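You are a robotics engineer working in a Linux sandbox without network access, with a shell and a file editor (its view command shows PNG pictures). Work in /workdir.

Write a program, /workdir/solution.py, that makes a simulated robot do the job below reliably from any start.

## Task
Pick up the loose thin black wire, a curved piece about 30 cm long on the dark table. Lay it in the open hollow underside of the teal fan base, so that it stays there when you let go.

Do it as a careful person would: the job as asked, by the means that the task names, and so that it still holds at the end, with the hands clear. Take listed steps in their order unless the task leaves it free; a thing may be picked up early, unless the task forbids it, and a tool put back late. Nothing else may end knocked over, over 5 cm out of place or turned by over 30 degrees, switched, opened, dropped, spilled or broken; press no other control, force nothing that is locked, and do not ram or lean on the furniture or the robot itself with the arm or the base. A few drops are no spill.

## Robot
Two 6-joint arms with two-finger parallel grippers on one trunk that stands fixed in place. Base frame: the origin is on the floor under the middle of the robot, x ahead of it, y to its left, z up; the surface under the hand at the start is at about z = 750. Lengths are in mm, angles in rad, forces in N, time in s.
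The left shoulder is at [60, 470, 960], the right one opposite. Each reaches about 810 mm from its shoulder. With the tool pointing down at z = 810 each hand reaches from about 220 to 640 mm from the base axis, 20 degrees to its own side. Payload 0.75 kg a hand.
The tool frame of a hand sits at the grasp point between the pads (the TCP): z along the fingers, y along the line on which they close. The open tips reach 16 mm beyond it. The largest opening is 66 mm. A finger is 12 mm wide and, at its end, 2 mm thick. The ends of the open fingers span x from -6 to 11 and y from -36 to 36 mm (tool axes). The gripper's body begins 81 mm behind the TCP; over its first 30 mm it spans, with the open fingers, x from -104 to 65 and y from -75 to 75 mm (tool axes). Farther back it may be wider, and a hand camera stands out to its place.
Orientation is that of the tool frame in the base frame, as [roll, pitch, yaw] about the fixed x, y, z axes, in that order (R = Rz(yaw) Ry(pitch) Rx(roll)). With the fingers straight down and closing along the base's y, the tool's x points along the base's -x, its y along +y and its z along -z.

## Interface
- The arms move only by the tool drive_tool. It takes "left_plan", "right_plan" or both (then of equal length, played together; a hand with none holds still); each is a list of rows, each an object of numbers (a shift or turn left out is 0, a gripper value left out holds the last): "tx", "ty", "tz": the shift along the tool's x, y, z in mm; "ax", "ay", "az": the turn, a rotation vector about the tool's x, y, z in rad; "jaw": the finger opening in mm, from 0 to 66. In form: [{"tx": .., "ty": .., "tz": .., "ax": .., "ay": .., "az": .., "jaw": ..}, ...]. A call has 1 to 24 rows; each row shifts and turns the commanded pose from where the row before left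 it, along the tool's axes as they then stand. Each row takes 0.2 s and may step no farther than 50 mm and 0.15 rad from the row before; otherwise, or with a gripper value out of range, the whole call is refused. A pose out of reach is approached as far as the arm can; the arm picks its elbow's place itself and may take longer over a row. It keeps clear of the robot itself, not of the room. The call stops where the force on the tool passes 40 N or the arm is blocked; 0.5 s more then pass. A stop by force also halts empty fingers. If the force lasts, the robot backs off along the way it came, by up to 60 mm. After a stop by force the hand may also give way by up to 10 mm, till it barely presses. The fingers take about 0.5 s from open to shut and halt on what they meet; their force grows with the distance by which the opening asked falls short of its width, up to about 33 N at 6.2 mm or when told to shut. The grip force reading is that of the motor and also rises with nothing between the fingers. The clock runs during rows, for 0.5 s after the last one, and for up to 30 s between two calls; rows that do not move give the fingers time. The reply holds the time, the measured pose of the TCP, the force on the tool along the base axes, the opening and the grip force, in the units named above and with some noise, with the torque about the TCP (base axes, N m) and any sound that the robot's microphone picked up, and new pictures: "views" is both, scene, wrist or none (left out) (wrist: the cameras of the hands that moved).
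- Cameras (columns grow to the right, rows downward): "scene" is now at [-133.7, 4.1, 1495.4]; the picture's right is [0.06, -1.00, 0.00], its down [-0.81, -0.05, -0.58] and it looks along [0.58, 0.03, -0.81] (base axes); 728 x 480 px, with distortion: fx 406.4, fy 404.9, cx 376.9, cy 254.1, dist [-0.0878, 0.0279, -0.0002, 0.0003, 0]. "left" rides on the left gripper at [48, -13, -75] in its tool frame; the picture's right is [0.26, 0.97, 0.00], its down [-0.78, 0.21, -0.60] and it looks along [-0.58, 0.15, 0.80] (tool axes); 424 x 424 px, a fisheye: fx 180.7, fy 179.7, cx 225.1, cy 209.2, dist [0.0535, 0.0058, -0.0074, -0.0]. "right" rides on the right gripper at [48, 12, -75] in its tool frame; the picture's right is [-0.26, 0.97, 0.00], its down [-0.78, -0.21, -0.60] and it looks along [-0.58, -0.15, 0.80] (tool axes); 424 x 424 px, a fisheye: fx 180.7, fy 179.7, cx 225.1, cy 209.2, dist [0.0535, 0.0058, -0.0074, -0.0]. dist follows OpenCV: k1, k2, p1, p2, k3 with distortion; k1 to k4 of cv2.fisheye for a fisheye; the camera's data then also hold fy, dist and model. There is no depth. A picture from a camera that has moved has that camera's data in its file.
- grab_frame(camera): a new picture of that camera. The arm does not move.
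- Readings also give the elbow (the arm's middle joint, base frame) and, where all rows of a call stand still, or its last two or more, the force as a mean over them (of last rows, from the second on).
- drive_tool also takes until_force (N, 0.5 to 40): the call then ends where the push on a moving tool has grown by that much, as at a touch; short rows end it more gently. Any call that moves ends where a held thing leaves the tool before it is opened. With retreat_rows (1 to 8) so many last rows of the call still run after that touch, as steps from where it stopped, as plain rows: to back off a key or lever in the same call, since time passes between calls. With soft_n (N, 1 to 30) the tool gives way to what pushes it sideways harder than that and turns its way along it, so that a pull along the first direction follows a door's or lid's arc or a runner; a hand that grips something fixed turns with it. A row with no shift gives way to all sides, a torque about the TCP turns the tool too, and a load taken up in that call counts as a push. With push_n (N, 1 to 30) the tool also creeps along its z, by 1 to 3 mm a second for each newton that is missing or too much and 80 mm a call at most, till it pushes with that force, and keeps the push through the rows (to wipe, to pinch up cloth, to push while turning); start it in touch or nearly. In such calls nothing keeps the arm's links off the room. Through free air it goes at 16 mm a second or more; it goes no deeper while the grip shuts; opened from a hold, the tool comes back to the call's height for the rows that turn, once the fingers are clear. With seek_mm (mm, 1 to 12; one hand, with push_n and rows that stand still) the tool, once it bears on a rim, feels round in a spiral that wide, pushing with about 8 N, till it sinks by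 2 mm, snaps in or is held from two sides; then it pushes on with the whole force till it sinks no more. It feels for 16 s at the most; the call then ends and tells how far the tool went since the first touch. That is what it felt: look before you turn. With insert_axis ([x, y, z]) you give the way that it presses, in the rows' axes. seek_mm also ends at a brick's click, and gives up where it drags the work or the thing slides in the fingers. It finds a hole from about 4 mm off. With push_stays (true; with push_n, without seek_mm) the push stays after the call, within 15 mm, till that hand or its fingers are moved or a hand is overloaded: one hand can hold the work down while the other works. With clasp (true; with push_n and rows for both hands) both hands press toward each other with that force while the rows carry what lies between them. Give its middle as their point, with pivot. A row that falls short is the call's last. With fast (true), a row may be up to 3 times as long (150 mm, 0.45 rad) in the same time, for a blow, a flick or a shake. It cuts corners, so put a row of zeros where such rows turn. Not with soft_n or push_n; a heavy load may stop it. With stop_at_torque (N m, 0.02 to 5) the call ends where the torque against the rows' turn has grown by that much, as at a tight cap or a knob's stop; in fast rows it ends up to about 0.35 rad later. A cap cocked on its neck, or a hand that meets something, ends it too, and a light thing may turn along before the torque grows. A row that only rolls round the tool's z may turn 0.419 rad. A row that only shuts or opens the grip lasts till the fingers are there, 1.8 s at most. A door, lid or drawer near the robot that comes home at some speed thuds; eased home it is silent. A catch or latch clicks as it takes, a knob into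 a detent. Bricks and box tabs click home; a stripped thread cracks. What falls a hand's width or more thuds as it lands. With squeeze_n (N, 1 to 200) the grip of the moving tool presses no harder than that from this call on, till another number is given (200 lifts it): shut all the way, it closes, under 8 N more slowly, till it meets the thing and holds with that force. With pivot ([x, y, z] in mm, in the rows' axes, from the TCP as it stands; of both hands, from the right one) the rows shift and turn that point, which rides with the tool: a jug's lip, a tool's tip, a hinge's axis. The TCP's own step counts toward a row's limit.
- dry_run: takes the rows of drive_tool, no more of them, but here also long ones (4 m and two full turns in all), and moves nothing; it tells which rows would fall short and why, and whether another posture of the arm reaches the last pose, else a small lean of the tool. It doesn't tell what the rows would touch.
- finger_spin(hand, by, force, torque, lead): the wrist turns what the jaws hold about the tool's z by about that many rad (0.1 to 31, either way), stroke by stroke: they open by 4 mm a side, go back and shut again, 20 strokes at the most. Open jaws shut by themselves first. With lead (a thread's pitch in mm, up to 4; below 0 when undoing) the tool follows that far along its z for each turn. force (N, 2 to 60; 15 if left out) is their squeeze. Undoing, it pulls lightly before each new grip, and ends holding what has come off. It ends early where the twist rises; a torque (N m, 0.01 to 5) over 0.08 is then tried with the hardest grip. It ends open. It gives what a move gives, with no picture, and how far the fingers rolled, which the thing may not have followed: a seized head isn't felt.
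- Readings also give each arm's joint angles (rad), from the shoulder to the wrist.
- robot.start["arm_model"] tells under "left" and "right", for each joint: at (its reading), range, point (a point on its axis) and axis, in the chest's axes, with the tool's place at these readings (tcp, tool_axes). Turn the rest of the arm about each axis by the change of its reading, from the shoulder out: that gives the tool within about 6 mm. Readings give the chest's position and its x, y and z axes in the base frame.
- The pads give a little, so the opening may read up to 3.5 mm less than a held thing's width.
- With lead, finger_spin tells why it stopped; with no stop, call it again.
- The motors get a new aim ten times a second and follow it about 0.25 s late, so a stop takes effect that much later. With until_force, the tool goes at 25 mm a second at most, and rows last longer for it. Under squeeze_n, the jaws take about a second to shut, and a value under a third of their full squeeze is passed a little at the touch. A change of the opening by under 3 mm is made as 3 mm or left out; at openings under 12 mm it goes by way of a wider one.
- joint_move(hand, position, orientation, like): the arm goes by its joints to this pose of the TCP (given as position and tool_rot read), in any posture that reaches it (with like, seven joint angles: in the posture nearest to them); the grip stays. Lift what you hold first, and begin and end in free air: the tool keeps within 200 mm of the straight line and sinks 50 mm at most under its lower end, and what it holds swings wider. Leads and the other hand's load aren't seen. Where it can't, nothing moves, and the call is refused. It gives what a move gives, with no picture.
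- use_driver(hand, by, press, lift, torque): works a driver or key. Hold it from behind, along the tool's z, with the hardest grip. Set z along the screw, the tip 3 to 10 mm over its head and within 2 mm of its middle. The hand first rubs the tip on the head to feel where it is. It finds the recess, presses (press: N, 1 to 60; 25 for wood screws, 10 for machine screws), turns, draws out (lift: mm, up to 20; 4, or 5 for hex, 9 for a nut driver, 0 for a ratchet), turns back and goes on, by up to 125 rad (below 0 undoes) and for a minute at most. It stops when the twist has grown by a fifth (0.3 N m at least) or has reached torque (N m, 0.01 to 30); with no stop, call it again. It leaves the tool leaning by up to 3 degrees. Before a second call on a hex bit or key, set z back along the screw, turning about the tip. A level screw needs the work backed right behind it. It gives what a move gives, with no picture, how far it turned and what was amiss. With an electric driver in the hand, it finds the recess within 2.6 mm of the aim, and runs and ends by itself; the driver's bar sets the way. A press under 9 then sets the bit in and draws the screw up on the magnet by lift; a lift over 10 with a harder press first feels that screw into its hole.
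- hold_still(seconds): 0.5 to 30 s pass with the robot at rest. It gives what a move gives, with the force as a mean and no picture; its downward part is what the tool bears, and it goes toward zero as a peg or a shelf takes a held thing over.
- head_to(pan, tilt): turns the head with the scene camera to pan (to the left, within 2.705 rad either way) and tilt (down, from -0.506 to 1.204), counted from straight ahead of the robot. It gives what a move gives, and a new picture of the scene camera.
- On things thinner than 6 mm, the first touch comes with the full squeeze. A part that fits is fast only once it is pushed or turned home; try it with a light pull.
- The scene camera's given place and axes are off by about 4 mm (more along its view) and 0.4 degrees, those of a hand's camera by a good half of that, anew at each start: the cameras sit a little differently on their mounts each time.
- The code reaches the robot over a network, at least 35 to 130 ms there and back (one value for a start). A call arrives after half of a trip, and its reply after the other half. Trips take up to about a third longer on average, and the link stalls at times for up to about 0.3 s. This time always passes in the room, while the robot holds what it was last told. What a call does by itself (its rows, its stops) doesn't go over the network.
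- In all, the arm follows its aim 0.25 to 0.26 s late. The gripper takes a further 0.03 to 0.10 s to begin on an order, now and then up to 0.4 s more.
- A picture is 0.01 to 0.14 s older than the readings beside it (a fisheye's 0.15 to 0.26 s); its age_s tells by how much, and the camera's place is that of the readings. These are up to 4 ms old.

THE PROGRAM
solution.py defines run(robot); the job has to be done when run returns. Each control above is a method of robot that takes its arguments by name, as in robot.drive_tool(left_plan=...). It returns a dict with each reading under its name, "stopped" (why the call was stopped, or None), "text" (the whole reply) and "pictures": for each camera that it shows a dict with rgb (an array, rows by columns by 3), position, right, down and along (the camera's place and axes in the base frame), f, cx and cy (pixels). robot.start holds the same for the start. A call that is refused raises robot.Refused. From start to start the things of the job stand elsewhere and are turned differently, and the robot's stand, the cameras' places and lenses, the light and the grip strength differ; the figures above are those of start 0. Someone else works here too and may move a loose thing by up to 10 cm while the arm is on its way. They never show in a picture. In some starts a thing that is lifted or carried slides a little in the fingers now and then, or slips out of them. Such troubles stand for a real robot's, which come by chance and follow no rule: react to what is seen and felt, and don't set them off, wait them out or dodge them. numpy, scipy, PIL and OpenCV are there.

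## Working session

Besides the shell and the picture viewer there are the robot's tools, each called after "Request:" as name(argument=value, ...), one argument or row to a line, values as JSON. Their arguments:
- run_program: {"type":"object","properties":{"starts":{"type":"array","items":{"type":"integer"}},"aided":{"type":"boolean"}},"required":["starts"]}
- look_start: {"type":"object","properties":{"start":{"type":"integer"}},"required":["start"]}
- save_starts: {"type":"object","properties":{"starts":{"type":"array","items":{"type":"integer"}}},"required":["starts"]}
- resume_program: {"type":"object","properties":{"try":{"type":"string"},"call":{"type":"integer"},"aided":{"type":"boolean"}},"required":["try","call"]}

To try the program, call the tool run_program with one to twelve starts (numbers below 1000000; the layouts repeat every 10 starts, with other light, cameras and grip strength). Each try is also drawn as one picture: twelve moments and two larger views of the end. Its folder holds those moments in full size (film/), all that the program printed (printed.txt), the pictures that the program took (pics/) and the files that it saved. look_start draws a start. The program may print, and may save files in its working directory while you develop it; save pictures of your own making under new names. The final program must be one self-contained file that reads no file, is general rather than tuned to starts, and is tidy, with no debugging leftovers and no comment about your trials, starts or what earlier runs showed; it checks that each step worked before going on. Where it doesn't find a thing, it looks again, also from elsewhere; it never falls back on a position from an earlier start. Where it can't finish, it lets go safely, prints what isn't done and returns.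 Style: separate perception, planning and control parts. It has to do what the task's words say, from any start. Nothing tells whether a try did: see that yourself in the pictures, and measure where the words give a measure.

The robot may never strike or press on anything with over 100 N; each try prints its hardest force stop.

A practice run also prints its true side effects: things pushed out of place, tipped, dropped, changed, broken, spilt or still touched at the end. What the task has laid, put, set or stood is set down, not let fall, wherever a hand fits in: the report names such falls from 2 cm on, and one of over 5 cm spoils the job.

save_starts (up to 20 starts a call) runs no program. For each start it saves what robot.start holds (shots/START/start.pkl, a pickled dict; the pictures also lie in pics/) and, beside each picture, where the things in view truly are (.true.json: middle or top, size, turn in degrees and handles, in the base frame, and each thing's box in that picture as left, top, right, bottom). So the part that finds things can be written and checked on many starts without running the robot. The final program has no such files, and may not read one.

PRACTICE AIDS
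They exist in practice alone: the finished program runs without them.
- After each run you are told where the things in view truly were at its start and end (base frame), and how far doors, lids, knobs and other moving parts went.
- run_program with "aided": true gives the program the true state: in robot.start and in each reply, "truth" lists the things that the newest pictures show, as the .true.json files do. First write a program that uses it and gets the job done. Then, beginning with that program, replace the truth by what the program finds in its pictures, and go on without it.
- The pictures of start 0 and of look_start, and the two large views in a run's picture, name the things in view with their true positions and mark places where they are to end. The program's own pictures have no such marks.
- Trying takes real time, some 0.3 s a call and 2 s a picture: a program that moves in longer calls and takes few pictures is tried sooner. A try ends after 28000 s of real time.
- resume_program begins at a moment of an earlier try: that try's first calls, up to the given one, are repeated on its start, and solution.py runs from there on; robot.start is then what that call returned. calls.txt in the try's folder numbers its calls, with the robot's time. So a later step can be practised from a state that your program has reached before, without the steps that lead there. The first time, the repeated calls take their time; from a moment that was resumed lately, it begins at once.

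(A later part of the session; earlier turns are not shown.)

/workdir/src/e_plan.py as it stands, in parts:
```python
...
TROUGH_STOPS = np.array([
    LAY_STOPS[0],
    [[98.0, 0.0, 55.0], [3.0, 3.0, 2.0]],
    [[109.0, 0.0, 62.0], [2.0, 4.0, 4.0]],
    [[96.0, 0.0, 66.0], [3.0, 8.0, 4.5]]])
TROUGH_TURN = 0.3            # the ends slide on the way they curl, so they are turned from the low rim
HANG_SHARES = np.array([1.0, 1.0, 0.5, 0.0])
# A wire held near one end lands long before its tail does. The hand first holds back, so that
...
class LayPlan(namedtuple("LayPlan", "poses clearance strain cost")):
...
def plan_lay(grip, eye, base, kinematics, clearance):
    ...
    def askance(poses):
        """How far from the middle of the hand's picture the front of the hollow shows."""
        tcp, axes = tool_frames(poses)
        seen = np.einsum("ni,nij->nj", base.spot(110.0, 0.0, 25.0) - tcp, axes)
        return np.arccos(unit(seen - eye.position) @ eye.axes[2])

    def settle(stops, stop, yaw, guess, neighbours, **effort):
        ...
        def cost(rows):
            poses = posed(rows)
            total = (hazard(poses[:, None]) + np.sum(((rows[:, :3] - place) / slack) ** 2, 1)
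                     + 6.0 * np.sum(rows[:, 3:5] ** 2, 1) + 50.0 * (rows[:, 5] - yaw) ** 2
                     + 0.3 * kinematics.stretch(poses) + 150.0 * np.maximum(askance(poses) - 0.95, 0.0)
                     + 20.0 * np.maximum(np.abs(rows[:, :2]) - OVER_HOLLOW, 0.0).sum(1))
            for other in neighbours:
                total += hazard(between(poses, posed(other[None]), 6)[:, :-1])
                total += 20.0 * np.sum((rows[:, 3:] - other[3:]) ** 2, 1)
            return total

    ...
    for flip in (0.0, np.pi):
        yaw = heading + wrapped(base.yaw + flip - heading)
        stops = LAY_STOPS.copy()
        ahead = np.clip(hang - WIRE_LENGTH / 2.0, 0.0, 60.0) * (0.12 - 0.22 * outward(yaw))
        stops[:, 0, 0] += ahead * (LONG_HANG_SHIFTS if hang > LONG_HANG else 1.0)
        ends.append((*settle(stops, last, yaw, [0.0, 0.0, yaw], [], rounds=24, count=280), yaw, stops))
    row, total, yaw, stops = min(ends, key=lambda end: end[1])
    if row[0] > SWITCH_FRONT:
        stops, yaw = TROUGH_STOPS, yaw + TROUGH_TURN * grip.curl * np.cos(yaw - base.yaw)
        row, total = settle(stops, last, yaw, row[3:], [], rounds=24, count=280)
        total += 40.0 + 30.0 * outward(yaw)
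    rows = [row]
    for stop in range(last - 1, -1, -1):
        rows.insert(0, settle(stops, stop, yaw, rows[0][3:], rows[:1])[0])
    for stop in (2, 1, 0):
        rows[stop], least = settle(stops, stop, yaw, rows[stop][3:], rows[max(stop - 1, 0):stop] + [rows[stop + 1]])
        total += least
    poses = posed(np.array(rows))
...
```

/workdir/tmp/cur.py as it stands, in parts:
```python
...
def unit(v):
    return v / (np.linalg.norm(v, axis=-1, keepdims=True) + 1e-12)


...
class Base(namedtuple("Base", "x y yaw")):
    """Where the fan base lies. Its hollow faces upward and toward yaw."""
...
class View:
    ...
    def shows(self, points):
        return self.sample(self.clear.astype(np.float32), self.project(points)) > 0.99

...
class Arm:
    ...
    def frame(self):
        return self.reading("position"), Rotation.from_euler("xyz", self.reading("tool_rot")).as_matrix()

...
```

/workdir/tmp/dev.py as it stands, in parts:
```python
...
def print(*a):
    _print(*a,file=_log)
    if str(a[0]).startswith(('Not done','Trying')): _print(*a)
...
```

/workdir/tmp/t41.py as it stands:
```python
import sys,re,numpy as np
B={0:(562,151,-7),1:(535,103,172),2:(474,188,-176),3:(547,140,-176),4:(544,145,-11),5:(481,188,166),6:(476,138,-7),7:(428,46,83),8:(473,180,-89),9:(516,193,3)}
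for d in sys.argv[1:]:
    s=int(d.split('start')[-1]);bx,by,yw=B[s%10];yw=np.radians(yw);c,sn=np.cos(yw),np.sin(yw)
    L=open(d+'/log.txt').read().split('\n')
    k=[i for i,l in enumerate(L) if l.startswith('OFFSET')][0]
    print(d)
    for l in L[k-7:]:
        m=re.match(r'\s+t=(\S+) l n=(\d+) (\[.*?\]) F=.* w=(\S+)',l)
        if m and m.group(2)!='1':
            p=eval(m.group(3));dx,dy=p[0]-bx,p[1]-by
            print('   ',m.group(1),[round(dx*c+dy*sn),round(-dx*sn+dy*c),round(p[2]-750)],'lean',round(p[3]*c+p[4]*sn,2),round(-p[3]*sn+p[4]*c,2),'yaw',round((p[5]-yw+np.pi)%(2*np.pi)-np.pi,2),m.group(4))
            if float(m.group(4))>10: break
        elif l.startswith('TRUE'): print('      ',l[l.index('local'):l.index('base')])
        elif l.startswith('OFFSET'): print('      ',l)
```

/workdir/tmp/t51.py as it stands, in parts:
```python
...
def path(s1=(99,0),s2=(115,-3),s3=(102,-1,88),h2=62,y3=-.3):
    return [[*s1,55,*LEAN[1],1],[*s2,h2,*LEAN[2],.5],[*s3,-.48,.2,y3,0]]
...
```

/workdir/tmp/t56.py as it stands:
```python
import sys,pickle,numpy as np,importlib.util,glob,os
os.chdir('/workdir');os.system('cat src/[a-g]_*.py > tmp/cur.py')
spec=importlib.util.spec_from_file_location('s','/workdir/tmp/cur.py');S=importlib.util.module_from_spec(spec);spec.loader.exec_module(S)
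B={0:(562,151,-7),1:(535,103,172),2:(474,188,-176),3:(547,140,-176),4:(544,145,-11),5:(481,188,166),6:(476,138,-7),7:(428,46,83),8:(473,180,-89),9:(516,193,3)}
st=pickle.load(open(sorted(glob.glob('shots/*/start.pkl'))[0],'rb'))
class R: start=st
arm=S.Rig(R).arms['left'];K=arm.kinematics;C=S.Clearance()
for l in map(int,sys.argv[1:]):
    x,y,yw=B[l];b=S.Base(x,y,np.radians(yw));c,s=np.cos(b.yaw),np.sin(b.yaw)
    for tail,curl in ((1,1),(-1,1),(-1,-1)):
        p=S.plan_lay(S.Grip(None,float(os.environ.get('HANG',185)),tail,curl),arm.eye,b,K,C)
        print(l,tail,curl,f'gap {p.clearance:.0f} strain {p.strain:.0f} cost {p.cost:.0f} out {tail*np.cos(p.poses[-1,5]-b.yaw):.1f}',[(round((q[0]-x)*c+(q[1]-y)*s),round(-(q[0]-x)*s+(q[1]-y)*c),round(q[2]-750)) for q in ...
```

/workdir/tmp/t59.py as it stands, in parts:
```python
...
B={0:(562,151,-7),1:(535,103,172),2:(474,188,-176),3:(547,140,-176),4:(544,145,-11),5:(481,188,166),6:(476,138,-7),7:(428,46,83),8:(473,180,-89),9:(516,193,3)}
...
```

```bash
cd /workdir && export OMP_NUM_THREADS=1 OPENBLAS_NUM_THREADS=1 && python3 tmp/t59.py runs/056_*; grep -h GRIP runs/056_*/log.txt | sed 's/np.float64//g' | cut -c1-150; python3 tmp/t41.py runs/056_start{144,180,24} | cut -c1-170; grep -h "TRUE" runs/056_start{144,180}/log.txt | tail -22 | cut -c1-190 | awk 'NR>4' | sed 's/base.*//' | tail -8
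python3 - <<'E'
import sys,glob,os,cv2,numpy as np
os.chdir('/workdir');sys.path.insert(0,'/workdir/tmp');import ends as E
t=[]
for d in ['056_start144','056_start180','056_start24']:
  d='runs/'+d;s=int(d.split('start')[-1]);b=E.B[s%10];base=E.S.Base(b[0],b[1],np.radians(b[2]))
  for f in sorted(glob.glob(d+'/pics/*_left.png'))[-6:][:5]:
    im=cv2.imread(f)[:300,60:390];im=(255*(im/255.)**.75).astype(np.uint8);cv2.putText(im,f'{s} {os.path.basename(f)[:-4]}',(4,16),0,.55,(0,255,255),1);t.append(im)
cv2.imwrite('tmp/m.png',np.vstack([np.hstack(t[i:i+5]) for i in range(0,len(t),5)]))
E
```

```text
0 056_start170   end fwd   21 left   35 drop  179 lean fwd -0.61 left  0.75 dyaw  0.30  ((201.18395099397506), -1, (1.0)) 
0 056_start180   end fwd   29 left   26 drop  185 lean fwd -0.62 left  0.71 dyaw  0.30  ((201.22017410237967), -1, (1.0)) 
0 056_start190   end fwd   18 left   33 drop  199 lean fwd -0.58 left  0.81 dyaw  0.36  ((219.7663122115007), -1, (1.0)) 
0 056_start200   end fwd   -5 left   33 drop  219 lean fwd -0.50 left  0.94 dyaw  0.39  ((249.22177830124207), -1, (1.0)) 
4 056_start104   end fwd   13 left   35 drop  173 lean fwd -0.63 left  0.65 dyaw  0.28  ((189.28491965734375), -1, (1.0)) 
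4 056_start114   end fwd   28 left   33 drop  194 lean fwd -0.63 left  0.68 dyaw  0.31  ((206.45899760697515), -1, (1.0)) 
4 056_start144   end fwd    9 left   26 drop  165 lean fwd -0.57 left  0.62 dyaw  0.31  ((177.5606061745644), -1, (1.0)) 
4 056_start174   end fwd   23 left   42 drop  195 lean fwd -0.60 left  0.75 dyaw  0.31  ((212.5654660160434), -1, (1.0)) 
4 056_start184   end fwd   20 left   49 drop  203 lean fwd -0.63 left  0.73 dyaw  0.31  ((225.2755976376229), -1, (1.0)) 
4 056_start194   end fwd   24 left   26 drop  186 lean fwd -0.57 left  0.60 dyaw  0.32  ((185.87234015088046), -1, (1.0)) 
4 056_start24    end fwd   10 left   36 drop  204 lean fwd -0.54 left  0.85 dyaw  0.36  ((231.21313389447647), -1, (1.0)) 
4 056_start6164  end fwd   22 left   28 drop  203 lean fwd -0.60 left  0.72 dyaw  0.32  ((224.63484179013065), -1, (1.0)) 
GRIP [ 2.4264e+02  2.4015e+02  7.5000e+02  1.2000e-01  1.6000e-01 -2.2300e+00] ((189.28491965734375), -1, (1.0)) {1: 25.0, -1: (0.0)}
GRIP [ 2.4863e+02  2.4792e+02  7.5000e+02  1.2000e-01  1.6000e-01 -2.1900e+00] ((206.45899760697515), -1, (1.0)) {1: 25.0, -1: (0.0)}
GRIP [ 2.3715e+02  2.2543e+02  7.5000e+02  1.4000e-01  1.4000e-01 -2.3600e+00] ((177.5606061745644), -1, (1.0)) {1: 25.0, -1: (0.0)}
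GRIP [ 2.4116e+02  2.5072e+02  7.5000e+02  1.1000e-01  1.6000e-01 -2.1800e+00] ((201.18395099397506), -1, (1.0)) {1: 25.0, -1: (0.0)}
GRIP [257.06 264.51 750.     0.     0.    -2.07] ((212.5654660160434), -1, (1.0)) {1: 25.0, -1: (0.0)}
GRIP [ 2.4049e+02  2.5433e+02  7.5000e+02  2.2000e-01  3.3000e-01 -2.1500e+00] ((201.22017410237967), -1, (1.0)) {1: 25.0, -1: (0.0)}
GRIP [260.96 270.89 750.     0.     0.    -1.98] ((225.2755976376229), -1, (1.0)) {1: 25.0, -1: (0.0)}
GRIP [ 2.5096e+02  2.7101e+02  7.5000e+02  9.0000e-02  1.8000e-01 -2.0300e+00] ((219.7663122115007), -1, (1.0)) {1: 25.0, -1: (0.0)}
GRIP [ 2.4232e+02  2.4597e+02  7.5000e+02  1.2000e-01  1.6000e-01 -2.2300e+00] ((185.87234015088046), -1, (1.0)) {1: 25.0, -1: (0.0)}
GRIP [257.24 298.73 750.     0.     0.    -1.98] ((249.22177830124207), -1, (1.0)) {1: 25.0, -1: (0.0)}
GRIP [259.14 269.07 750.     0.     0.    -1.99] ((231.21313389447647), -1, (1.0)) {1: 25.0, -1: (0.0)}
GRIP [258.63 269.2  750.     0.     0.    -2.02] ((224.63484179013065), -1, (1.0)) {1: 25.0, -1: (0.0)}
runs/056_start144
    68.6 [63, 183, 337] lean -0.51 0.37 yaw -0.44 1.5
    71.1 [67, -1, 304] lean -0.73 0.42 yaw 0.31 1.5
       local [68, -2, 217] [[85, -4, 217], [56, 32, 140], [56, 32, 140], [56, -11, 227]] 297.0 
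       OFFSET (array([-10.3,   7.3,  -4.2]), array([0.3, 1.1, 0.5]))
    75.7 [105, -8, 259] lean -0.77 0.48 yaw 0.26 1.5
    76.7 [109, -7, 240] lean -0.76 0.48 yaw 0.28 1.5
       local [110, -6, 153] [[127, -9, 155], [96, 29, 76], [96, 29, 76], [100, -16, 162]] 232.0 
       OFFSET (array([-6.6,  6.7, -4.6]), array([-0. ,  1.4,  0.2]))
    80.8 [108, -7, 208] lean -0.68 0.47 yaw 0.27 1.5
    82.5 [114, -7, 182] lean -0.6 0.47 yaw 0.26 1.5
    84.1 [117, -8, 157] lean -0.52 0.49 yaw 0.25 1.5
    85.7 [118, -3, 141] lean -0.52 0.41 yaw 0.14 1.5
    87.5 [111, -2, 113] lean -0.5 0.3 yaw 0.03 1.5
    89.2 [108, 1, 91] lean -0.49 0.2 yaw -0.08 1.5
       local [104, -22, 35] [[109, 41, 14], [109, 41, 14], [94, -56, 33], [100, -56, 19]] 85.0 
    91.0 [108, 1, 91] lean -0.49 0.2 yaw -0.09 40.3
runs/056_start180
    56.5 [70, 196, 357] lean -0.53 0.47 yaw -0.4 1.3
    58.9 [66, 7, 333] lean -0.81 0.51 yaw 0.29 1.3
       local [65, 3, 245] [[85, 45, 148], [85, 45, 148], [42, -1, 203], [51, -5, 283]] 328.0 
       OFFSET (array([-0.5,  4.7, -4.6]), array([ 1.3, -0.9,  0.6]))
    63.2 [94, 3, 279] lean -0.8 0.58 yaw 0.3 1.3
    64.2 [103, 4, 262] lean -0.79 0.58 yaw 0.29 1.3
       local [100, -1, 175] [[117, 41, 76], [117, 41, 76], [77, -5, 133], [108, -9, 155]] 258.0 
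       OFFSET (array([-0.4,  5.5, -4.3]), array([ 1.2, -1. ,  0.6]))
    68.5 [107, 2, 227] lean -0.7 0.6 yaw 0.28 1.3
    70.3 [115, 1, 195] lean -0.62 0.64 yaw 0.26 1.3
    72.0 [120, 1, 160] lean -0.54 0.67 yaw 0.24 1.3
    74.0 [116, 6, 142] lean -0.52 0.53 yaw 0.13 1.3
    76.0 [110, 9, 116] lean -0.5 0.39 yaw 0.02 1.3
    77.7 [101, 10, 94] lean -0.48 0.24 yaw -0.08 1.3
       local [95, -17, 47] [[125, 33, 23], [77, 21, 44], [79, -37, 68], [96, -52, 21]] 90.0 
    79.8 [101, 10, 94] lean -0.48 0.24 yaw -0.08 40.3
runs/056_start24
    70.0 [78, 193, 380] lean -0.59 0.43 yaw -0.28 1.6
    72.5 [69, 8, 357] lean -0.81 0.61 yaw 0.36 1.6
       local [74, 9, 266] [[88, 6, 234], [65, 53, 154], [65, 53, 154], [51, -7, 268]] 354.0 
       OFFSET (array([ 0.9,  7.8, -2.3]), array([-0. ,  0.5, -0. ]))
    77.2 [101, -2, 310] lean -0.85 0.64 yaw 0.36 1.6
    78.2 [108, -1, 289] lean -0.85 0.63 yaw 0.37 1.6
       local [114, -2, 199] [[128, -7, 164], [105, 37, 85], [105, 37, 85], [92, -18, 202]] 287.0 
       OFFSET (array([ 0.1,  5.4, -1.6]), array([ 0.1, -0.4,  0.1]))
    82.8 [113, 1, 254] lean -0.74 0.64 yaw 0.38 1.6
    84.8 [118, 1, 218] lean -0.63 0.67 yaw 0.38 1.6
    86.7 [122, 0, 185] lean -0.54 0.69 yaw 0.38 1.6
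    88.9 [121, 8, 155] lean -0.52 0.53 yaw 0.24 1.6
    91.1 [114, 7, 123] lean -0.5 0.37 yaw 0.09 1.6
    93.3 [109, 11, 88] lean -0.48 0.21 yaw -0.06 1.6
       local [111, -12, 38] [[127, -53, 19], [93, 41, 17], [93, 41, 17], [118, -58, 33]] 86.0 
    95.0 [108, 11, 87] lean -0.48 0.21 yaw -0.06 39.7
TRUE look 9 left [661.0, 138.0, 925.0] local [100, -1, 175] [[117, 41, 76], [117, 41, 76], [77, -5, 133], [108, -9, 155]] 258.0 
TRUE look 10 left [654.0, 123.0, 797.0] local [95, -17, 47] [[125, 33, 23], [77, 21, 44], [79, -37, 68], [96, -52, 21]] 90.0 
TRUE look 11 left [690.0, 114.0, 765.0] local [132, -21, 15] [[145, 22, 19], [100, 3, 39], [111, -56, 14], [141, -51, 20]] 39.0 
TRUE look 12 left [690.0, 114.0, 765.0] local [132, -21, 15] [[145, 22, 19], [100, 3, 39], [111, -56, 14], [141, -51, 20]] 39.0 
TRUE look 13 left [690.0, 114.0, 765.0] local [132, -21, 15] [[145, 22, 19], [100, 3, 39], [111, -56, 14], [141, -51, 20]] 39.0 
TRUE look 14 left [690.0, 114.0, 765.0] local [132, -21, 15] [[145, 22, 19], [100, 3, 39], [111, -56, 14], [141, -51, 20]] 39.0 
TRUE look 15 left [690.0, 114.0, 765.0] local [132, -21, 15] [[145, 22, 19], [100, 3, 39], [111, -56, 14], [141, -51, 20]] 39.0 
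TRUE look 16 scene [690.0, 114.0, 765.0] local [132, -21, 15] [[145, 22, 19], [100, 3, 39], [111, -56, 14], [141, -51, 20]] 39.0 
```

View /workdir/tmp/m.png

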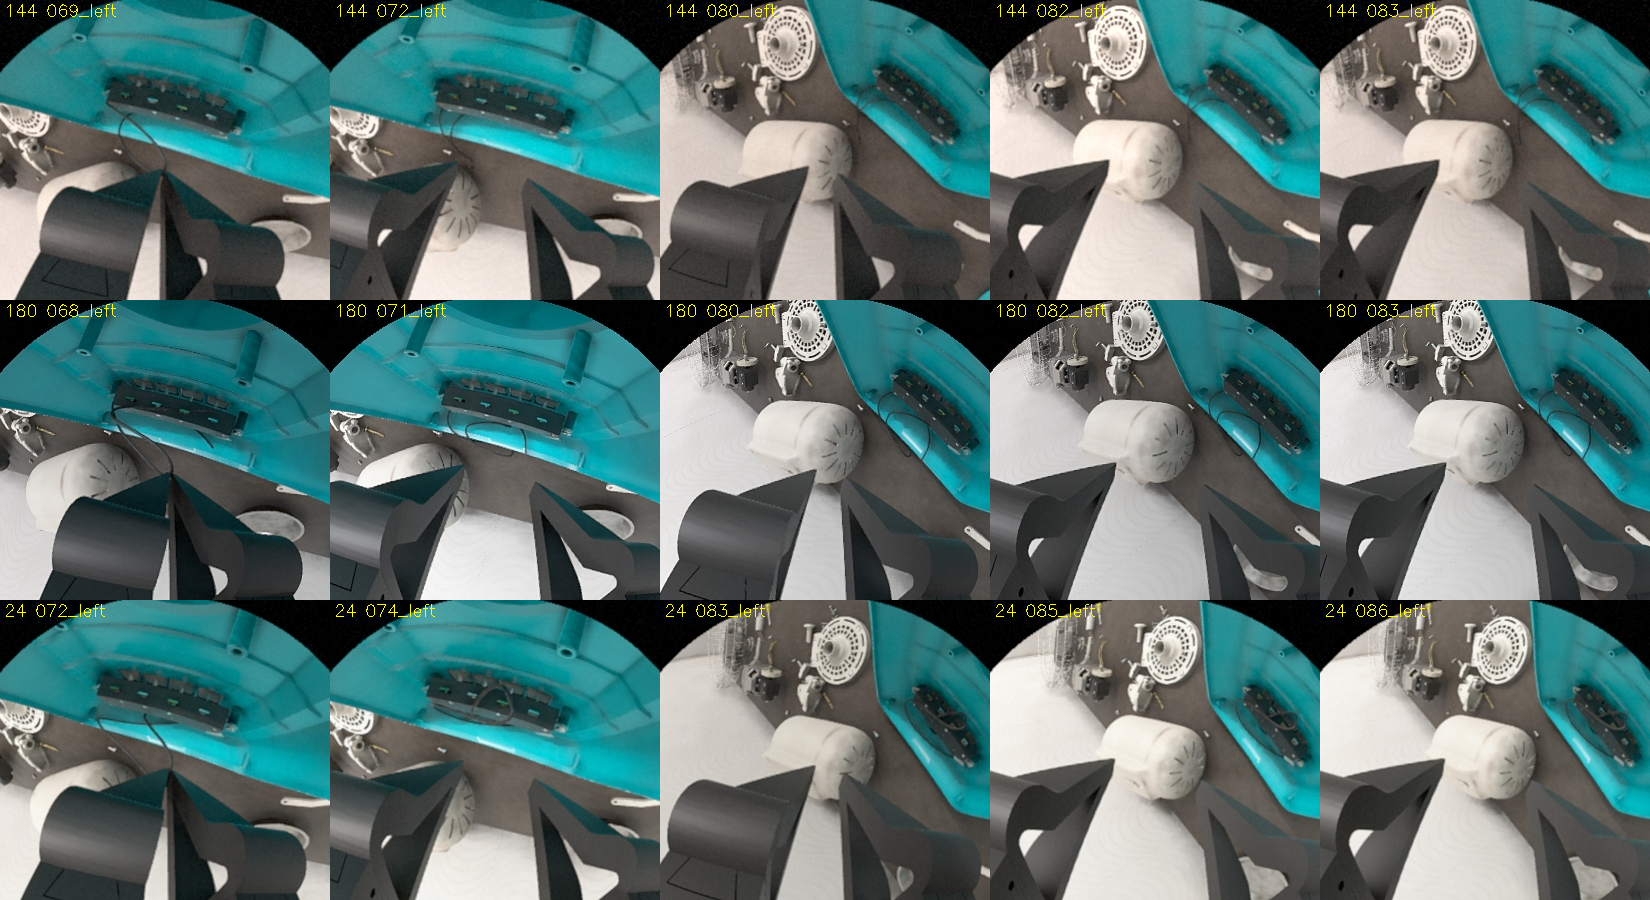

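```bash
cd /workdir && export OMP_NUM_THREADS=1 OPENBLAS_NUM_THREADS=1 && cat > tmp/t60.py <<'E'
"""State just before the release and at the end, in the fan base's frame."""
import sys,re,glob,numpy as np
B={0:(562,151,-7),1:(535,103,172),2:(474,188,-176),3:(547,140,-176),4:(544,145,-11),5:(481,188,166),6:(476,138,-7),7:(428,46,83),8:(473,180,-89),9:(516,193,3)}
for d in sys.argv[1:]:
    s=int(d.split('start')[-1]);bx,by,yw=B[s%10];yw=np.radians(yw);c,sn=np.cos(yw),np.sin(yw)
    L=open(d+'/log.txt').read().split('\n');p=None;off=np.zeros(3);T=None;res=None;hang=0;land=None
    for i,l in enumerate(L):
        m=re.match(r'\s+t=(\S+) l n=(\d+) (\[.*?\]) F=.* w=(\S+)',l)
        if l.startswith('GRIP'): hang=float(re.search(r'\] \((?:np.float64\()?([\d.]+)',l).group(1))
        if l.startswith('OFFSET ('): off=np.array(eval(re.search(r'array\((\[.*?\])',l).group(1)));res=res or 0;land=T
        if l.startswith('TRUE') and 'local' in l and ' left ' in l[:22]:
            t=l[l.index('local')+6:l.index('base')];T=(eval(t[:t.index(']')+1]),eval(t[t.index('[['):t.index(']]')+2]),float(t.split()[-1]))
        if m:
            p=np.array(eval(m.group(3)))
            if res==0 and float(m.group(4))>10:
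                dx,dy=p[0]+off[0]-bx,p[1]+off[1]-by
                res=([round(dx*c+dy*sn),round(-dx*sn+dy*c),round(p[2]+off[2]-750)],T)
    if res: print(f"{d[5:]:13s} hang {hang:3.0f} end {min(land[1],key=lambda q:q[2])[:2]} tips {res[0]} mid {res[1][0]} ahead {min(q[0] for q in res[1][1])}..{max(q[0] for q in res[1][1])} | final {T[0]} ahead {min(q[0] for q in T[1])}..{max(q[0] for q in T[1])} left {min(q[1] for q in T[1])}..{max(q[1] for q in T[1])} top {T[2]:.0f}",'NOT' if any(l.startswith('Not') for l in L) else '')
E
python3 tmp/t60.py runs/047* runs/055_start{104,144,170,174,180,184,194,200,6164} runs/056*
```

```text
047_start144  hang 220 end [106, -42] tips [101, 1, 84] mid [104, -23, 40] ahead 82..136 | final [90, -16, 32] ahead 60..109 left -58..37 top 58 
047_start154  hang 184 end [117, -35] tips [103, 10, 86] mid [105, -22, 36] ahead 98..122 | final [97, -24, 32] ahead 62..117 left -53..34 top 71 
047_start6164 hang 186 end [109, 40] tips [99, 3, 80] mid [107, -20, 33] ahead 99..119 | final [102, -18, 31] ahead 79..109 left -48..40 top 69 
055_start104  hang 190 end [168, -8] tips [104, -28, 86] mid [123, -29, 27] ahead 89..168 | final [122, -29, 27] ahead 85..168 left -60..40 top 79 NOT
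055_start144  hang 219 end [166, -5] tips [96, -31, 92] mid [127, -32, 33] ahead 90..166 | final [119, -45, 25] ahead 65..166 left -71..34 top 75 NOT
055_start170  hang 202 end [125, -13] tips [101, -30, 93] mid [101, -40, 37] ahead 81..151 | final [87, -36, 30] ahead 40..125 left -63..31 top 73 
055_start174  hang 190 end [175, -4] tips [101, -28, 88] mid [125, -27, 30] ahead 85..175 | final [125, -28, 28] ahead 80..175 left -57..39 top 79 NOT
055_start180  hang 232 end [76, -75] tips [100, -19, 89] mid [94, -38, 34] ahead 60..116 | final [91, -41, 31] ahead 59..128 left -75..29 top 87 
055_start184  hang 186 end [172, -4] tips [89, -36, 83] mid [124, -31, 26] ahead 86..173 | final [118, -28, 23] ahead 65..172 left -61..41 top 60 NOT
055_start194  hang 196 end [113, 8] tips [90, -25, 84] mid [102, -37, 33] ahead 85..106 | final [88, -40, 27] ahead 38..113 left -65..35 top 72 
055_start200  hang 219 end [77, -76] tips [97, -24, 89] mid [93, -36, 32] ahead 60..126 | final [91, -38, 30] ahead 60..130 left -76..27 top 85 
055_start6164 hang 195 end [173, 0] tips [95, -22, 84] mid [126, -26, 28] ahead 91..172 | final [123, -29, 27] ahead 78..173 left -56..42 top 82 
056_start104  hang 189 end [119, -32] tips [105, 7, 89] mid [106, -18, 41] ahead 93..122 | final [98, -20, 32] ahead 59..119 left -48..36 top 63 
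056_start114  hang 206 end [97, 33] tips [104, 2, 88] mid [105, -21, 39] ahead 95..125 | final [94, -22, 33] ahead 47..121 left -57..33 top 60 
056_start144  hang 178 end [195, -33] tips [100, 6, 86] mid [104, -22, 35] ahead 94..109 | final [137, -33, 11] ahead 104..195 left -63..41 top 22 NOT
056_start170  hang 201 end [125, -30] tips [102, 5, 93] mid [108, -23, 41] ahead 99..133 | final [98, -23, 32] ahead 53..125 left -57..27 top 56 
056_start174  hang 213 end [121, -41] tips [102, 5, 83] mid [105, -12, 39] ahead 98..122 | final [93, -13, 33] ahead 48..121 left -52..40 top 61 
056_start180  hang 201 end [111, -56] tips [100, 16, 89] mid [95, -17, 47] ahead 77..125 | final [132, -21, 15] ahead 100..145 left -56..22 top 39 NOT
056_start184  hang 225 end [96, 39] tips [93, -3, 82] mid [109, -20, 39] ahead 97..118 | final [99, -20, 33] ahead 58..133 left -62..39 top 55 
056_start190  hang 220 end [97, 27] tips [107, 15, 92] mid [103, -22, 41] ahead 90..110 | final [95, -19, 34] ahead 55..120 left -63..27 top 58 
056_start194  hang 186 end [108, 37] tips [91, 12, 82] mid [94, -21, 35] ahead 75..108 | final [90, -21, 28] ahead 57..108 left -54..37 top 60 
056_start200  hang 249 end [97, 41] tips [95, 12, 87] mid [98, -19, 42] ahead 94..109 | final [93, -9, 28] ahead 77..107 left -57..41 top 51 
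056_start24   hang 231 end [127, -34] tips [107, 16, 86] mid [111, -12, 38] ahead 93..127 | final [99, -12, 34] ahead 62..127 left -56..42 top 76 
056_start6164 hang 225 end [124, -37] tips [99, 7, 87] mid [110, -18, 40] ahead 94..123 | final [95, -18, 33] ahead 51..124 left -58..42 top 59 
```

```bash
cd /workdir && export OMP_NUM_THREADS=1 OPENBLAS_NUM_THREADS=1 && python3 - <<'E'
p='/workdir/src/e_plan.py';s=open(p).read()
def rep(a,b):
    global s
    assert s.count(a)==1,(a,s.count(a))
    s=s.replace(a,b)
rep('''    [[98.0, 0.0, 55.0], [3.0, 3.0, 2.0]],
    [[109.0, 0.0, 62.0], [2.0, 4.0, 4.0]],
    [[96.0, 0.0, 66.0], [3.0, 8.0, 4.5]]])
TROUGH_TURN = 0.3            # the ends slide on the way they curl, so they are turned from the low rim
''','''    [[101.0, 0.0, 55.0], [3.0, 3.0, 2.0]],
    [[112.0, 0.0, 62.0], [2.0, 4.0, 4.0]],
    [[94.0, -28.0, 66.0], [3.0, 4.0, 4.5]]])
# That is for ends which curl to the left. They slide on that way, so the hand turns them from the
# low rim. It ends to the other side, where the fold can lean on the wall and cannot topple out.
TROUGH_TURN = 0.3
''')
rep('''        """How far from the middle of the hand's picture the front of the hollow shows."""''','''        """How far from the middle of the hand's picture the front of the hollow shows, as a chord."""''')
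rep("return np.arccos(unit(seen - eye.position) @ eye.axes[2])","return np.linalg.norm(unit(seen - eye.position) - eye.axes[2], axis=1)")
rep("150.0 * np.maximum(askance(poses) - 0.95, 0.0)","170.0 * np.maximum(askance(poses) - 0.915, 0.0)")
rep('''        stops, yaw = TROUGH_STOPS, yaw + TROUGH_TURN * grip.curl * np.cos(yaw - base.yaw)
''','''        leftward = grip.curl * np.cos(yaw - base.yaw)
        stops, yaw = TROUGH_STOPS.copy(), yaw + TROUGH_TURN * leftward
        stops[:, 0, 1] *= leftward
''')
open(p,'w').write(s)
E
python3 tmp/t56.py 0 4; HANG=225 python3 tmp/t56.py 0 4; sh tmp/build.sh
```

```text
0 1 1 gap 20 strain 0 cost 240 out 1.0 [(59, 0, 335), (101, 0, 240), (117, -1, 154), (100, -21, 90)] [-0.79, 0.54, 0.23] [-0.56, 0.56, 0.01] [-0.52, 0.34, -0.29]
0 -1 1 gap 20 strain 0 cost 174 out -1.0 [(59, 0, 335), (101, 0, 240), (116, 4, 157), (101, -30, 94)] [-0.79, 0.53, 0.28] [-0.56, 0.52, 0.24] [-0.54, 0.36, -0.02]
0 -1 -1 gap 20 strain 0 cost 178 out -1.0 [(42, 1, 334), (99, 1, 240), (115, -5, 154), (102, 21, 93)] [-0.67, 0.55, -0.13] [-0.55, 0.57, -0.04] [-0.55, 0.08, -0.05]
4 1 1 gap 20 strain 0 cost 194 out 0.9 [(60, 0, 335), (101, 0, 240), (116, -4, 154), (95, -27, 83)] [-0.8, 0.36, 0.32] [-0.59, 0.31, 0.39] [-0.45, 0.35, 0.46]
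4 -1 1 gap 20 strain 0 cost 138 out -0.9 [(60, 0, 335), (101, 0, 240), (117, -4, 154), (95, -27, 83)] [-0.8, 0.35, 0.31] [-0.6, 0.31, 0.39] [-0.45, 0.34, 0.46]
4 -1 -1 gap 20 strain 0 cost 144 out -1.0 [(44, 0, 334), (99, 1, 239), (115, 0, 152), (98, 23, 85)] [-0.68, 0.45, -0.17] [-0.56, 0.41, -0.09] [-0.47, 0.08, -0.06]
0 1 1 gap 18 strain 0 cost 255 out 1.0 [(55, 0, 375), (100, 0, 280), (113, 3, 174), (102, -27, 95)] [-0.81, 0.71, 0.36] [-0.55, 0.81, 0.22] [-0.56, 0.3, 0.02]
0 -1 1 gap 20 strain 0 cost 175 out -1.0 [(54, 0, 374), (100, 0, 280), (114, 3, 173), (104, -30, 93)] [-0.82, 0.66, 0.37] [-0.59, 0.6, 0.17] [-0.57, 0.31, 0.11]
0 -1 -1 gap 20 strain 0 cost 190 out -1.0 [(29, 1, 374), (98, 1, 280), (116, -2, 169), (103, 22, 90)] [-0.64, 0.57, -0.03] [-0.62, 0.5, -0.12] [-0.53, 0.12, -0.06]
4 1 1 gap 18 strain 0 cost 213 out 0.9 [(54, 0, 375), (100, 0, 280), (117, -1, 174), (97, -26, 82)] [-0.83, 0.49, 0.38] [-0.58, 0.42, 0.51] [-0.46, 0.33, 0.48]
4 -1 1 gap 20 strain 0 cost 152 out -0.9 [(56, 0, 374), (100, 0, 280), (119, -11, 169), (96, -28, 82)] [-0.82, 0.51, 0.37] [-0.6, 0.39, 0.32] [-0.45, 0.35, 0.46]
4 -1 -1 gap 20 strain 0 cost 164 out -1.0 [(30, 1, 373), (99, 0, 280), (115, -6, 170), (98, 23, 85)] [-0.62, 0.55, -0.09] [-0.55, 0.57, -0.08] [-0.47, 0.08, -0.06]
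```

Request:
run_program(
  starts=[144,6164,104,174,184,204,214,170,180,190,210,220],
  aided=true,
)

```text
start 144: the program ran to its end; ended at 113 s after 76 calls; force stops 0; side effects: none; picture: runs/057_start144/film.png
truly, at the start (base frame, mm): black wire middle [250.0, 233.0, 751.0]; fan base middle [544.0, 145.0, 785.0], turned -11.0 degrees; insulating tape middle [490.0, 610.0, 759.0], turned -90.0 degrees; pliers middle [321.0, 642.0, 758.0], turned 0.0 degrees; front cover middle [628.0, -94.0, 765.0], turned -74.0 degrees
truly, at the end (base frame, mm): black wire middle [630.0, 86.0, 776.0]; fan base middle [544.0, 145.0, 785.0], turned -11.0 degrees; pliers middle [321.0, 642.0, 758.0], turned 0.0 degrees; insulating tape middle [490.0, 610.0, 759.0], turned -90.0 degrees; yellow screwdriver middle [574.0, -418.0, 758.0], turned -51.0 degrees; capacitor middle [619.0, -442.0, 761.0], turned -14.0 degrees; paint brush middle [560.0, 705.0, 757.0], turned 7.0 degrees
truly, parts that move: low key slides from 0 (shut) to 6 (open) mm: -0 at the start, -0 to -0 on the way, -0 at the end; off key slides from 0 (shut) to 6 (open) mm: -0 at the start, -0 to -0 on the way, -0 at the end; medium key slides from 0 (shut) to 6 (open) mm: -0 at the start, -0 to -0 on the way, -0 at the end; high key slides from 0 (shut) to 6 (open) mm: -0 at the start, -0 to -0 on the way, -0 at the end

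start 6164: the program ran to its end; ended at 125 s after 87 calls; force stops 0; side effects: none; picture: runs/057_start6164/film.png
truly, at the start (base frame, mm): black wire middle [250.0, 233.0, 751.0]; fan base middle [544.0, 145.0, 785.0], turned -11.0 degrees; yellow screwdriver middle [574.0, -418.0, 758.0], turned -51.0 degrees; capacitor middle [619.0, -442.0, 761.0], turned -14.0 degrees; insulating tape middle [490.0, 610.0, 759.0], turned -90.0 degrees; pliers middle [321.0, 642.0, 758.0], turned 0.0 degrees; guard nut middle [703.0, -525.0, 757.0], turned -90.0 degrees; bottom plate middle [721.0, -642.0, 798.0], turned -83.0 degrees; rear guard middle [704.0, -687.0, 815.0], turned -90.0 degrees; paint brush middle [560.0, 705.0, 757.0], turned 7.0 degrees; swing knob middle [616.0, -185.0, 758.0], turned -95.0 degrees
truly, at the end (base frame, mm): black wire middle [629.0, 85.0, 778.0]; fan base middle [544.0, 145.0, 785.0], turned -11.0 degrees; yellow screwdriver middle [574.0, -418.0, 758.0], turned -51.0 degrees; pliers middle [321.0, 642.0, 758.0], turned 0.0 degrees; capacitor middle [619.0, -442.0, 761.0], turned -14.0 degrees; insulating tape middle [490.0, 610.0, 759.0], turned -90.0 degrees; switch screw middle [656.0, -374.0, 752.0], turned -91.0 degrees; capacitor lead middle [679.0, -454.0, 755.0]; capacitor lead middle [678.0, -436.0, 755.0]; guard nut middle [703.0, -525.0, 757.0], turned -90.0 degrees; white motor lead middle [700.0, -334.0, 762.0]; yellow motor lead middle [698.0, -333.0, 758.0]; blue motor lead middle [700.0, -339.0, 754.0]; bottom plate middle [721.0, -642.0, 798.0], turned -83.0 degrees; paint brush middle [560.0, 705.0, 757.0], turned 7.0 degrees; rear guard middle [704.0, -687.0, 815.0], turned -90.0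 degrees
truly, parts that move: off key slides from 0 (shut) to 6 (open) mm: -0 at the start, -0 to -0 on the way, -0 at the end; low key slides from 0 (shut) to 6 (open) mm: -0 at the start, -0 to -0 on the way, -0 at the end; medium key slides from 0 (shut) to 6 (open) mm: -0 at the start, -0 to -0 on the way, -0 at the end; high key slides from 0 (shut) to 6 (open) mm: -0 at the start, -0 to -0 on the way, -0 at the end

start 104: the program ran to its end; ended at 122 s after 86 calls; force stops 0; side effects: none; picture: runs/057_start104/film.png
truly, at the start (base frame, mm): black wire middle [250.0, 233.0, 751.0]; fan base middle [544.0, 145.0, 785.0], turned -11.0 degrees; front cover middle [628.0, -94.0, 765.0], turned -74.0 degrees
truly, at the end (base frame, mm): black wire middle [626.0, 91.0, 779.0]; fan base middle [544.0, 145.0, 785.0], turned -11.0 degrees; pliers middle [321.0, 642.0, 758.0], turned 0.0 degrees; insulating tape middle [490.0, 610.0, 759.0], turned -90.0 degrees; yellow screwdriver middle [574.0, -418.0, 758.0], turned -51.0 degrees; capacitor middle [619.0, -442.0, 761.0], turned -14.0 degrees; paint brush middle [560.0, 705.0, 757.0], turned 7.0 degrees
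truly, parts that move: low key slides from 0 (shut) to 6 (open) mm: -0 at the start, -0 to -0 on the way, -0 at the end; off key slides from 0 (shut) to 6 (open) mm: -0 at the start, -0 to -0 on the way, -0 at the end; medium key slides from 0 (shut) to 6 (open) mm: -0 at the start, -0 to -0 on the way, -0 at the end; high key slides from 0 (shut) to 6 (open) mm: -0 at the start, -0 to -0 on the way, -0 at the end

start 174: the program ran to its end; ended at 111 s after 75 calls; force stops 0; side effects: none; picture: runs/057_start174/film.png
truly, at the start (base frame, mm): black wire middle [250.0, 233.0, 751.0]; fan base middle [544.0, 145.0, 785.0], turned -11.0 degrees; front cover middle [628.0, -94.0, 765.0], turned -74.0 degrees
truly, at the end (base frame, mm): black wire middle [626.0, 87.0, 778.0]; fan base middle [544.0, 145.0, 785.0], turned -11.0 degrees; pliers middle [321.0, 642.0, 758.0], turned 0.0 degrees; insulating tape middle [490.0, 610.0, 759.0], turned -90.0 degrees; yellow screwdriver middle [574.0, -418.0, 758.0], turned -51.0 degrees; capacitor middle [619.0, -442.0, 761.0], turned -14.0 degrees; paint brush middle [560.0, 705.0, 757.0], turned 7.0 degrees
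truly, parts that move: low key slides from 0 (shut) to 6 (open) mm: -0 at the start, -0 to -0 on the way, -0 at the end; off key slides from 0 (shut) to 6 (open) mm: -0 at the start, -0 to -0 on the way, -0 at the end; medium key slides from 0 (shut) to 6 (open) mm: -0 at the start, -0 to -0 on the way, -0 at the end; high key slides from 0 (shut) to 6 (open) mm: -0 at the start, -0 to -0 on the way, -0 at the end

start 184: the program ran to its end; ended at 125 s after 81 calls; force stops 0; side effects: none; picture: runs/057_start184/film.png
truly, at the start (base frame, mm): black wire middle [250.0, 233.0, 751.0]; fan base middle [544.0, 145.0, 785.0], turned -11.0 degrees; front cover middle [628.0, -94.0, 765.0], turned -74.0 degrees
truly, at the end (base frame, mm): black wire middle [624.0, 86.0, 779.0]; fan base middle [544.0, 145.0, 785.0], turned -11.0 degrees; pliers middle [321.0, 642.0, 758.0], turned 0.0 degrees; insulating tape middle [490.0, 610.0, 759.0], turned -90.0 degrees; yellow screwdriver middle [574.0, -418.0, 758.0], turned -51.0 degrees; capacitor middle [619.0, -442.0, 761.0], turned -14.0 degrees; paint brush middle [560.0, 705.0, 757.0], turned 7.0 degrees
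truly, parts that move: low key slides from 0 (shut) to 6 (open) mm: -0 at the start, -0 to -0 on the way, -0 at the end; medium key slides from 0 (shut) to 6 (open) mm: -0 at the start, -0 to -0 on the way, -0 at the end; off key slides from 0 (shut) to 6 (open) mm: -0 at the start, -0 to -0 on the way, -0 at the end; high key slides from 0 (shut) to 6 (open) mm: -0 at the start, -0 to -0 on the way, -0 at the end

start 204: the program ran to its end; ended at 152 s after 106 calls; force stops 0; side effects: none; picture: runs/057_start204/film.png
truly, at the start (base frame, mm): black wire middle [250.0, 233.0, 751.0]; fan base middle [544.0, 145.0, 785.0], turned -11.0 degrees; yellow screwdriver middle [574.0, -418.0, 758.0], turned -51.0 degrees; capacitor middle [619.0, -442.0, 761.0], turned -14.0 degrees; capacitor lead middle [678.0, -436.0, 755.0]; guard nut middle [703.0, -525.0, 757.0], turned -90.0 degrees; pliers middle [321.0, 642.0, 758.0], turned 0.0 degrees; white motor lead middle [700.0, -334.0, 762.0]; yellow motor lead middle [698.0, -333.0, 758.0]; bottom plate middle [721.0, -642.0, 798.0], turned -83.0 degrees; rear guard middle [704.0, -687.0, 815.0], turned -90.0 degrees; insulating tape middle [490.0, 610.0, 759.0], turned -90.0 degrees; swing knob middle [616.0, -185.0, 758.0], turned -95.0 degrees
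truly, at the end (base frame, mm): black wire middle [634.0, 85.0, 778.0]; fan base middle [544.0, 145.0, 785.0], turned -11.0 degrees; yellow screwdriver middle [574.0, -418.0, 758.0], turned -51.0 degrees; pliers middle [321.0, 642.0, 758.0], turned 0.0 degrees; capacitor middle [619.0, -442.0, 761.0], turned -14.0 degrees; insulating tape middle [490.0, 610.0, 759.0], turned -90.0 degrees; switch screw middle [656.0, -374.0, 752.0], turned -91.0 degrees; capacitor lead middle [679.0, -454.0, 755.0]; capacitor lead middle [678.0, -436.0, 755.0]; guard nut middle [703.0, -525.0, 757.0], turned -90.0 degrees; white motor lead middle [700.0, -334.0, 762.0]; yellow motor lead middle [698.0, -333.0, 758.0]; blue motor lead middle [700.0, -339.0, 754.0]; paint brush middle [560.0, 705.0, 757.0], turned 7.0 degrees; bottom plate middle [721.0, -642.0, 798.0], turned -83.0 degrees; rear guard middle [704.0, -687.0, 815.0], turned -90.0 degrees
truly, parts that move: low key slides from 0 (shut) to 6 (open) mm: -0 at the start, -0 to -0 on the way, -0 at the end; off key slides from 0 (shut) to 6 (open) mm: -0 at the start, -0 to -0 on the way, -0 at the end; medium key slides from 0 (shut) to 6 (open) mm: -0 at the start, -0 to -0 on the way, -0 at the end; high key slides from 0 (shut) to 6 (open) mm: -0 at the start, -0 to -0 on the way, -0 at the end

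start 214: the program ran to its end; ended at 120 s after 77 calls; force stops 0; side effects: none; picture: runs/057_start214/film.png
truly, at the start (base frame, mm): black wire middle [250.0, 233.0, 751.0]; fan base middle [544.0, 145.0, 785.0], turned -11.0 degrees; front cover middle [628.0, -94.0, 765.0], turned -74.0 degrees
truly, at the end (base frame, mm): black wire middle [631.0, 108.0, 775.0]; fan base middle [544.0, 145.0, 785.0], turned -11.0 degrees; pliers middle [321.0, 642.0, 758.0], turned 0.0 degrees; insulating tape middle [490.0, 610.0, 759.0], turned -90.0 degrees; yellow screwdriver middle [574.0, -418.0, 758.0], turned -51.0 degrees; capacitor middle [619.0, -442.0, 761.0], turned -14.0 degrees; paint brush middle [560.0, 705.0, 757.0], turned 7.0 degrees
truly, parts that move: low key slides from 0 (shut) to 6 (open) mm: -0 at the start, -0 to -0 on the way, -0 at the end; off key slides from 0 (shut) to 6 (open) mm: -0 at the start, -0 to -0 on the way, -0 at the end; medium key slides from 0 (shut) to 6 (open) mm: -0 at the start, -0 to -0 on the way, -0 at the end; high key slides from 0 (shut) to 6 (open) mm: -0 at the start, -0 to -0 on the way, -0 at the end

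start 170: the program ran to its end; ended at 105 s after 70 calls; force stops 0; side effects: none; picture: runs/057_start170/film.png
truly, at the start (base frame, mm): black wire middle [250.0, 233.0, 751.0]; fan base middle [562.0, 151.0, 785.0], turned -7.0 degrees; pliers middle [321.0, 642.0, 758.0], turned 0.0 degrees; insulating tape middle [490.0, 610.0, 759.0], turned -90.0 degrees
truly, at the end (base frame, mm): black wire middle [646.0, 102.0, 778.0]; fan base middle [562.0, 151.0, 785.0], turned -7.0 degrees; pliers middle [321.0, 642.0, 758.0], turned 0.0 degrees; insulating tape middle [490.0, 610.0, 759.0], turned -90.0 degrees; yellow screwdriver middle [574.0, -418.0, 758.0], turned -51.0 degrees; capacitor middle [619.0, -442.0, 761.0], turned -14.0 degrees; paint brush middle [560.0, 705.0, 757.0], turned 7.0 degrees
truly, parts that move: low key slides from 0 (shut) to 6 (open) mm: -0 at the start, -0 to -0 on the way, -0 at the end; medium key slides from 0 (shut) to 6 (open) mm: -0 at the start, -0 to -0 on the way, -0 at the end; off key slides from 0 (shut) to 6 (open) mm: -0 at the start, -0 to -0 on the way, -0 at the end; high key slides from 0 (shut) to 6 (open) mm: -0 at the start, -0 to -0 on the way, -0 at the end

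start 180: the program ran to its end; ended at 120 s after 80 calls; force stops 0; side effects: none; picture: runs/057_start180/film.png
truly, at the start (base frame, mm): black wire middle [250.0, 233.0, 751.0]; fan base middle [562.0, 151.0, 785.0], turned -7.0 degrees
truly, at the end (base frame, mm): black wire middle [655.0, 96.0, 781.0]; fan base middle [562.0, 151.0, 785.0], turned -7.0 degrees; pliers middle [321.0, 642.0, 758.0], turned 0.0 degrees; insulating tape middle [490.0, 610.0, 759.0], turned -90.0 degrees; yellow screwdriver middle [574.0, -418.0, 758.0], turned -51.0 degrees; capacitor middle [619.0, -442.0, 761.0], turned -14.0 degrees; paint brush middle [560.0, 705.0, 757.0], turned 7.0 degrees
truly, parts that move: medium key slides from 0 (shut) to 6 (open) mm: -0 at the start, -0 to -0 on the way, -0 at the end; off key slides from 0 (shut) to 6 (open) mm: -0 at the start, -0 to -0 on the way, -0 at the end; low key slides from 0 (shut) to 6 (open) mm: -0 at the start, -0 to -0 on the way, -0 at the end; high key slides from 0 (shut) to 6 (open) mm: -0 at the start, -0 to -0 on the way, -0 at the end

start 190: the program ran to its end; ended at 101 s after 74 calls; force stops 0; side effects: none; picture: runs/057_start190/film.png
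truly, at the start (base frame, mm): black wire middle [250.0, 233.0, 751.0]; fan base middle [562.0, 151.0, 785.0], turned -7.0 degrees; pliers middle [321.0, 642.0, 758.0], turned 0.0 degrees
truly, at the end (base frame, mm): black wire middle [653.0, 106.0, 784.0]; fan base middle [562.0, 151.0, 785.0], turned -7.0 degrees; pliers middle [321.0, 642.0, 758.0], turned 0.0 degrees; insulating tape middle [490.0, 610.0, 759.0], turned -90.0 degrees; yellow screwdriver middle [574.0, -418.0, 758.0], turned -51.0 degrees; capacitor middle [619.0, -442.0, 761.0], turned -14.0 degrees; paint brush middle [560.0, 705.0, 757.0], turned 7.0 degrees
truly, parts that move: low key slides from 0 (shut) to 6 (open) mm: -0 at the start, -0 to -0 on the way, -0 at the end; off key slides from 0 (shut) to 6 (open) mm: -0 at the start, -0 to -0 on the way, -0 at the end; medium key slides from 0 (shut) to 6 (open) mm: -0 at the start, -0 to -0 on the way, -0 at the end; high key slides from 0 (shut) to 6 (open) mm: -0 at the start, -0 to -0 on the way, -0 at the end

start 210: the program ran to its end; ended at 121 s after 95 calls; force stops 0; side effects: none; picture: runs/057_start210/film.png
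truly, at the start (base frame, mm): black wire middle [250.0, 233.0, 751.0]; fan base middle [562.0, 151.0, 785.0], turned -7.0 degrees; yellow screwdriver middle [574.0, -418.0, 758.0], turned -51.0 degrees; capacitor middle [619.0, -442.0, 761.0], turned -14.0 degrees; pliers middle [321.0, 642.0, 758.0], turned 0.0 degrees; capacitor lead middle [678.0, -436.0, 755.0]; guard nut middle [703.0, -525.0, 757.0], turned -90.0 degrees; insulating tape middle [490.0, 610.0, 759.0], turned -90.0 degrees; white motor lead middle [700.0, -334.0, 762.0]; yellow motor lead middle [698.0, -333.0, 758.0]; bottom plate middle [721.0, -642.0, 798.0], turned -83.0 degrees; rear guard middle [704.0, -687.0, 815.0], turned -90.0 degrees
truly, at the end (base frame, mm): black wire middle [643.0, 102.0, 781.0]; fan base middle [562.0, 151.0, 785.0], turned -7.0 degrees; yellow screwdriver middle [574.0, -418.0, 758.0], turned -51.0 degrees; pliers middle [321.0, 642.0, 758.0], turned 0.0 degrees; capacitor middle [619.0, -442.0, 761.0], turned -14.0 degrees; insulating tape middle [490.0, 610.0, 759.0], turned -90.0 degrees; guard nut middle [703.0, -525.0, 757.0], turned -90.0 degrees; white motor lead middle [700.0, -334.0, 762.0]; yellow motor lead middle [698.0, -333.0, 758.0]; blue motor lead middle [700.0, -339.0, 754.0]; paint brush middle [560.0, 705.0, 757.0], turned 7.0 degrees; bottom plate middle [721.0, -642.0, 798.0], turned -83.0 degrees; red motor lead middle [708.0, -336.0, 758.0]; rear guard middle [704.0, -687.0, 815.0], turned -90.0 degrees; swing knob middle [616.0, -185.0, 758.0], turned -95.0 degrees
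truly, parts that move: low key slides from 0 (shut) to 6 (open) mm: -0 at the start, -0 to -0 on the way, -0 at the end; off key slides from 0 (shut) to 6 (open) mm: -0 at the start, -0 to -0 on the way, -0 at the end; medium key slides from 0 (shut) to 6 (open) mm: -0 at the start, -0 to -0 on the way, -0 at the end; high key slides from 0 (shut) to 6 (open) mm: -0 at the start, -0 to -0 on the way, -0 at the end

start 220: the program ran to its end; ended at 102 s after 72 calls; force stops 0; side effects: none; picture: runs/057_start220/film.png
truly, at the start (base frame, mm): black wire middle [250.0, 233.0, 751.0]; fan base middle [562.0, 151.0, 785.0], turned -7.0 degrees; pliers middle [321.0, 642.0, 758.0], turned 0.0 degrees; insulating tape middle [490.0, 610.0, 759.0], turned -90.0 degrees
truly, at the end (base frame, mm): black wire middle [645.0, 95.0, 781.0]; fan base middle [562.0, 151.0, 785.0], turned -7.0 degrees; pliers middle [321.0, 642.0, 758.0], turned 0.0 degrees; insulating tape middle [490.0, 610.0, 759.0], turned -90.0 degrees; yellow screwdriver middle [574.0, -418.0, 758.0], turned -51.0 degrees; capacitor middle [619.0, -442.0, 761.0], turned -14.0 degrees; paint brush middle [560.0, 705.0, 757.0], turned 7.0 degrees
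truly, parts that move: off key slides from 0 (shut) to 6 (open) mm: -0 at the start, -0 to -0 on the way, -0 at the end; low key slides from 0 (shut) to 6 (open) mm: -0 at the start, -0 to -0 on the way, -0 at the end; medium key slides from 0 (shut) to 6 (open) mm: -0 at the start, -0 to -0 on the way, -0 at the end; high key slides from 0 (shut) to 6 (open) mm: -0 at the start, -0 to -0 on the way, -0 at the end
```

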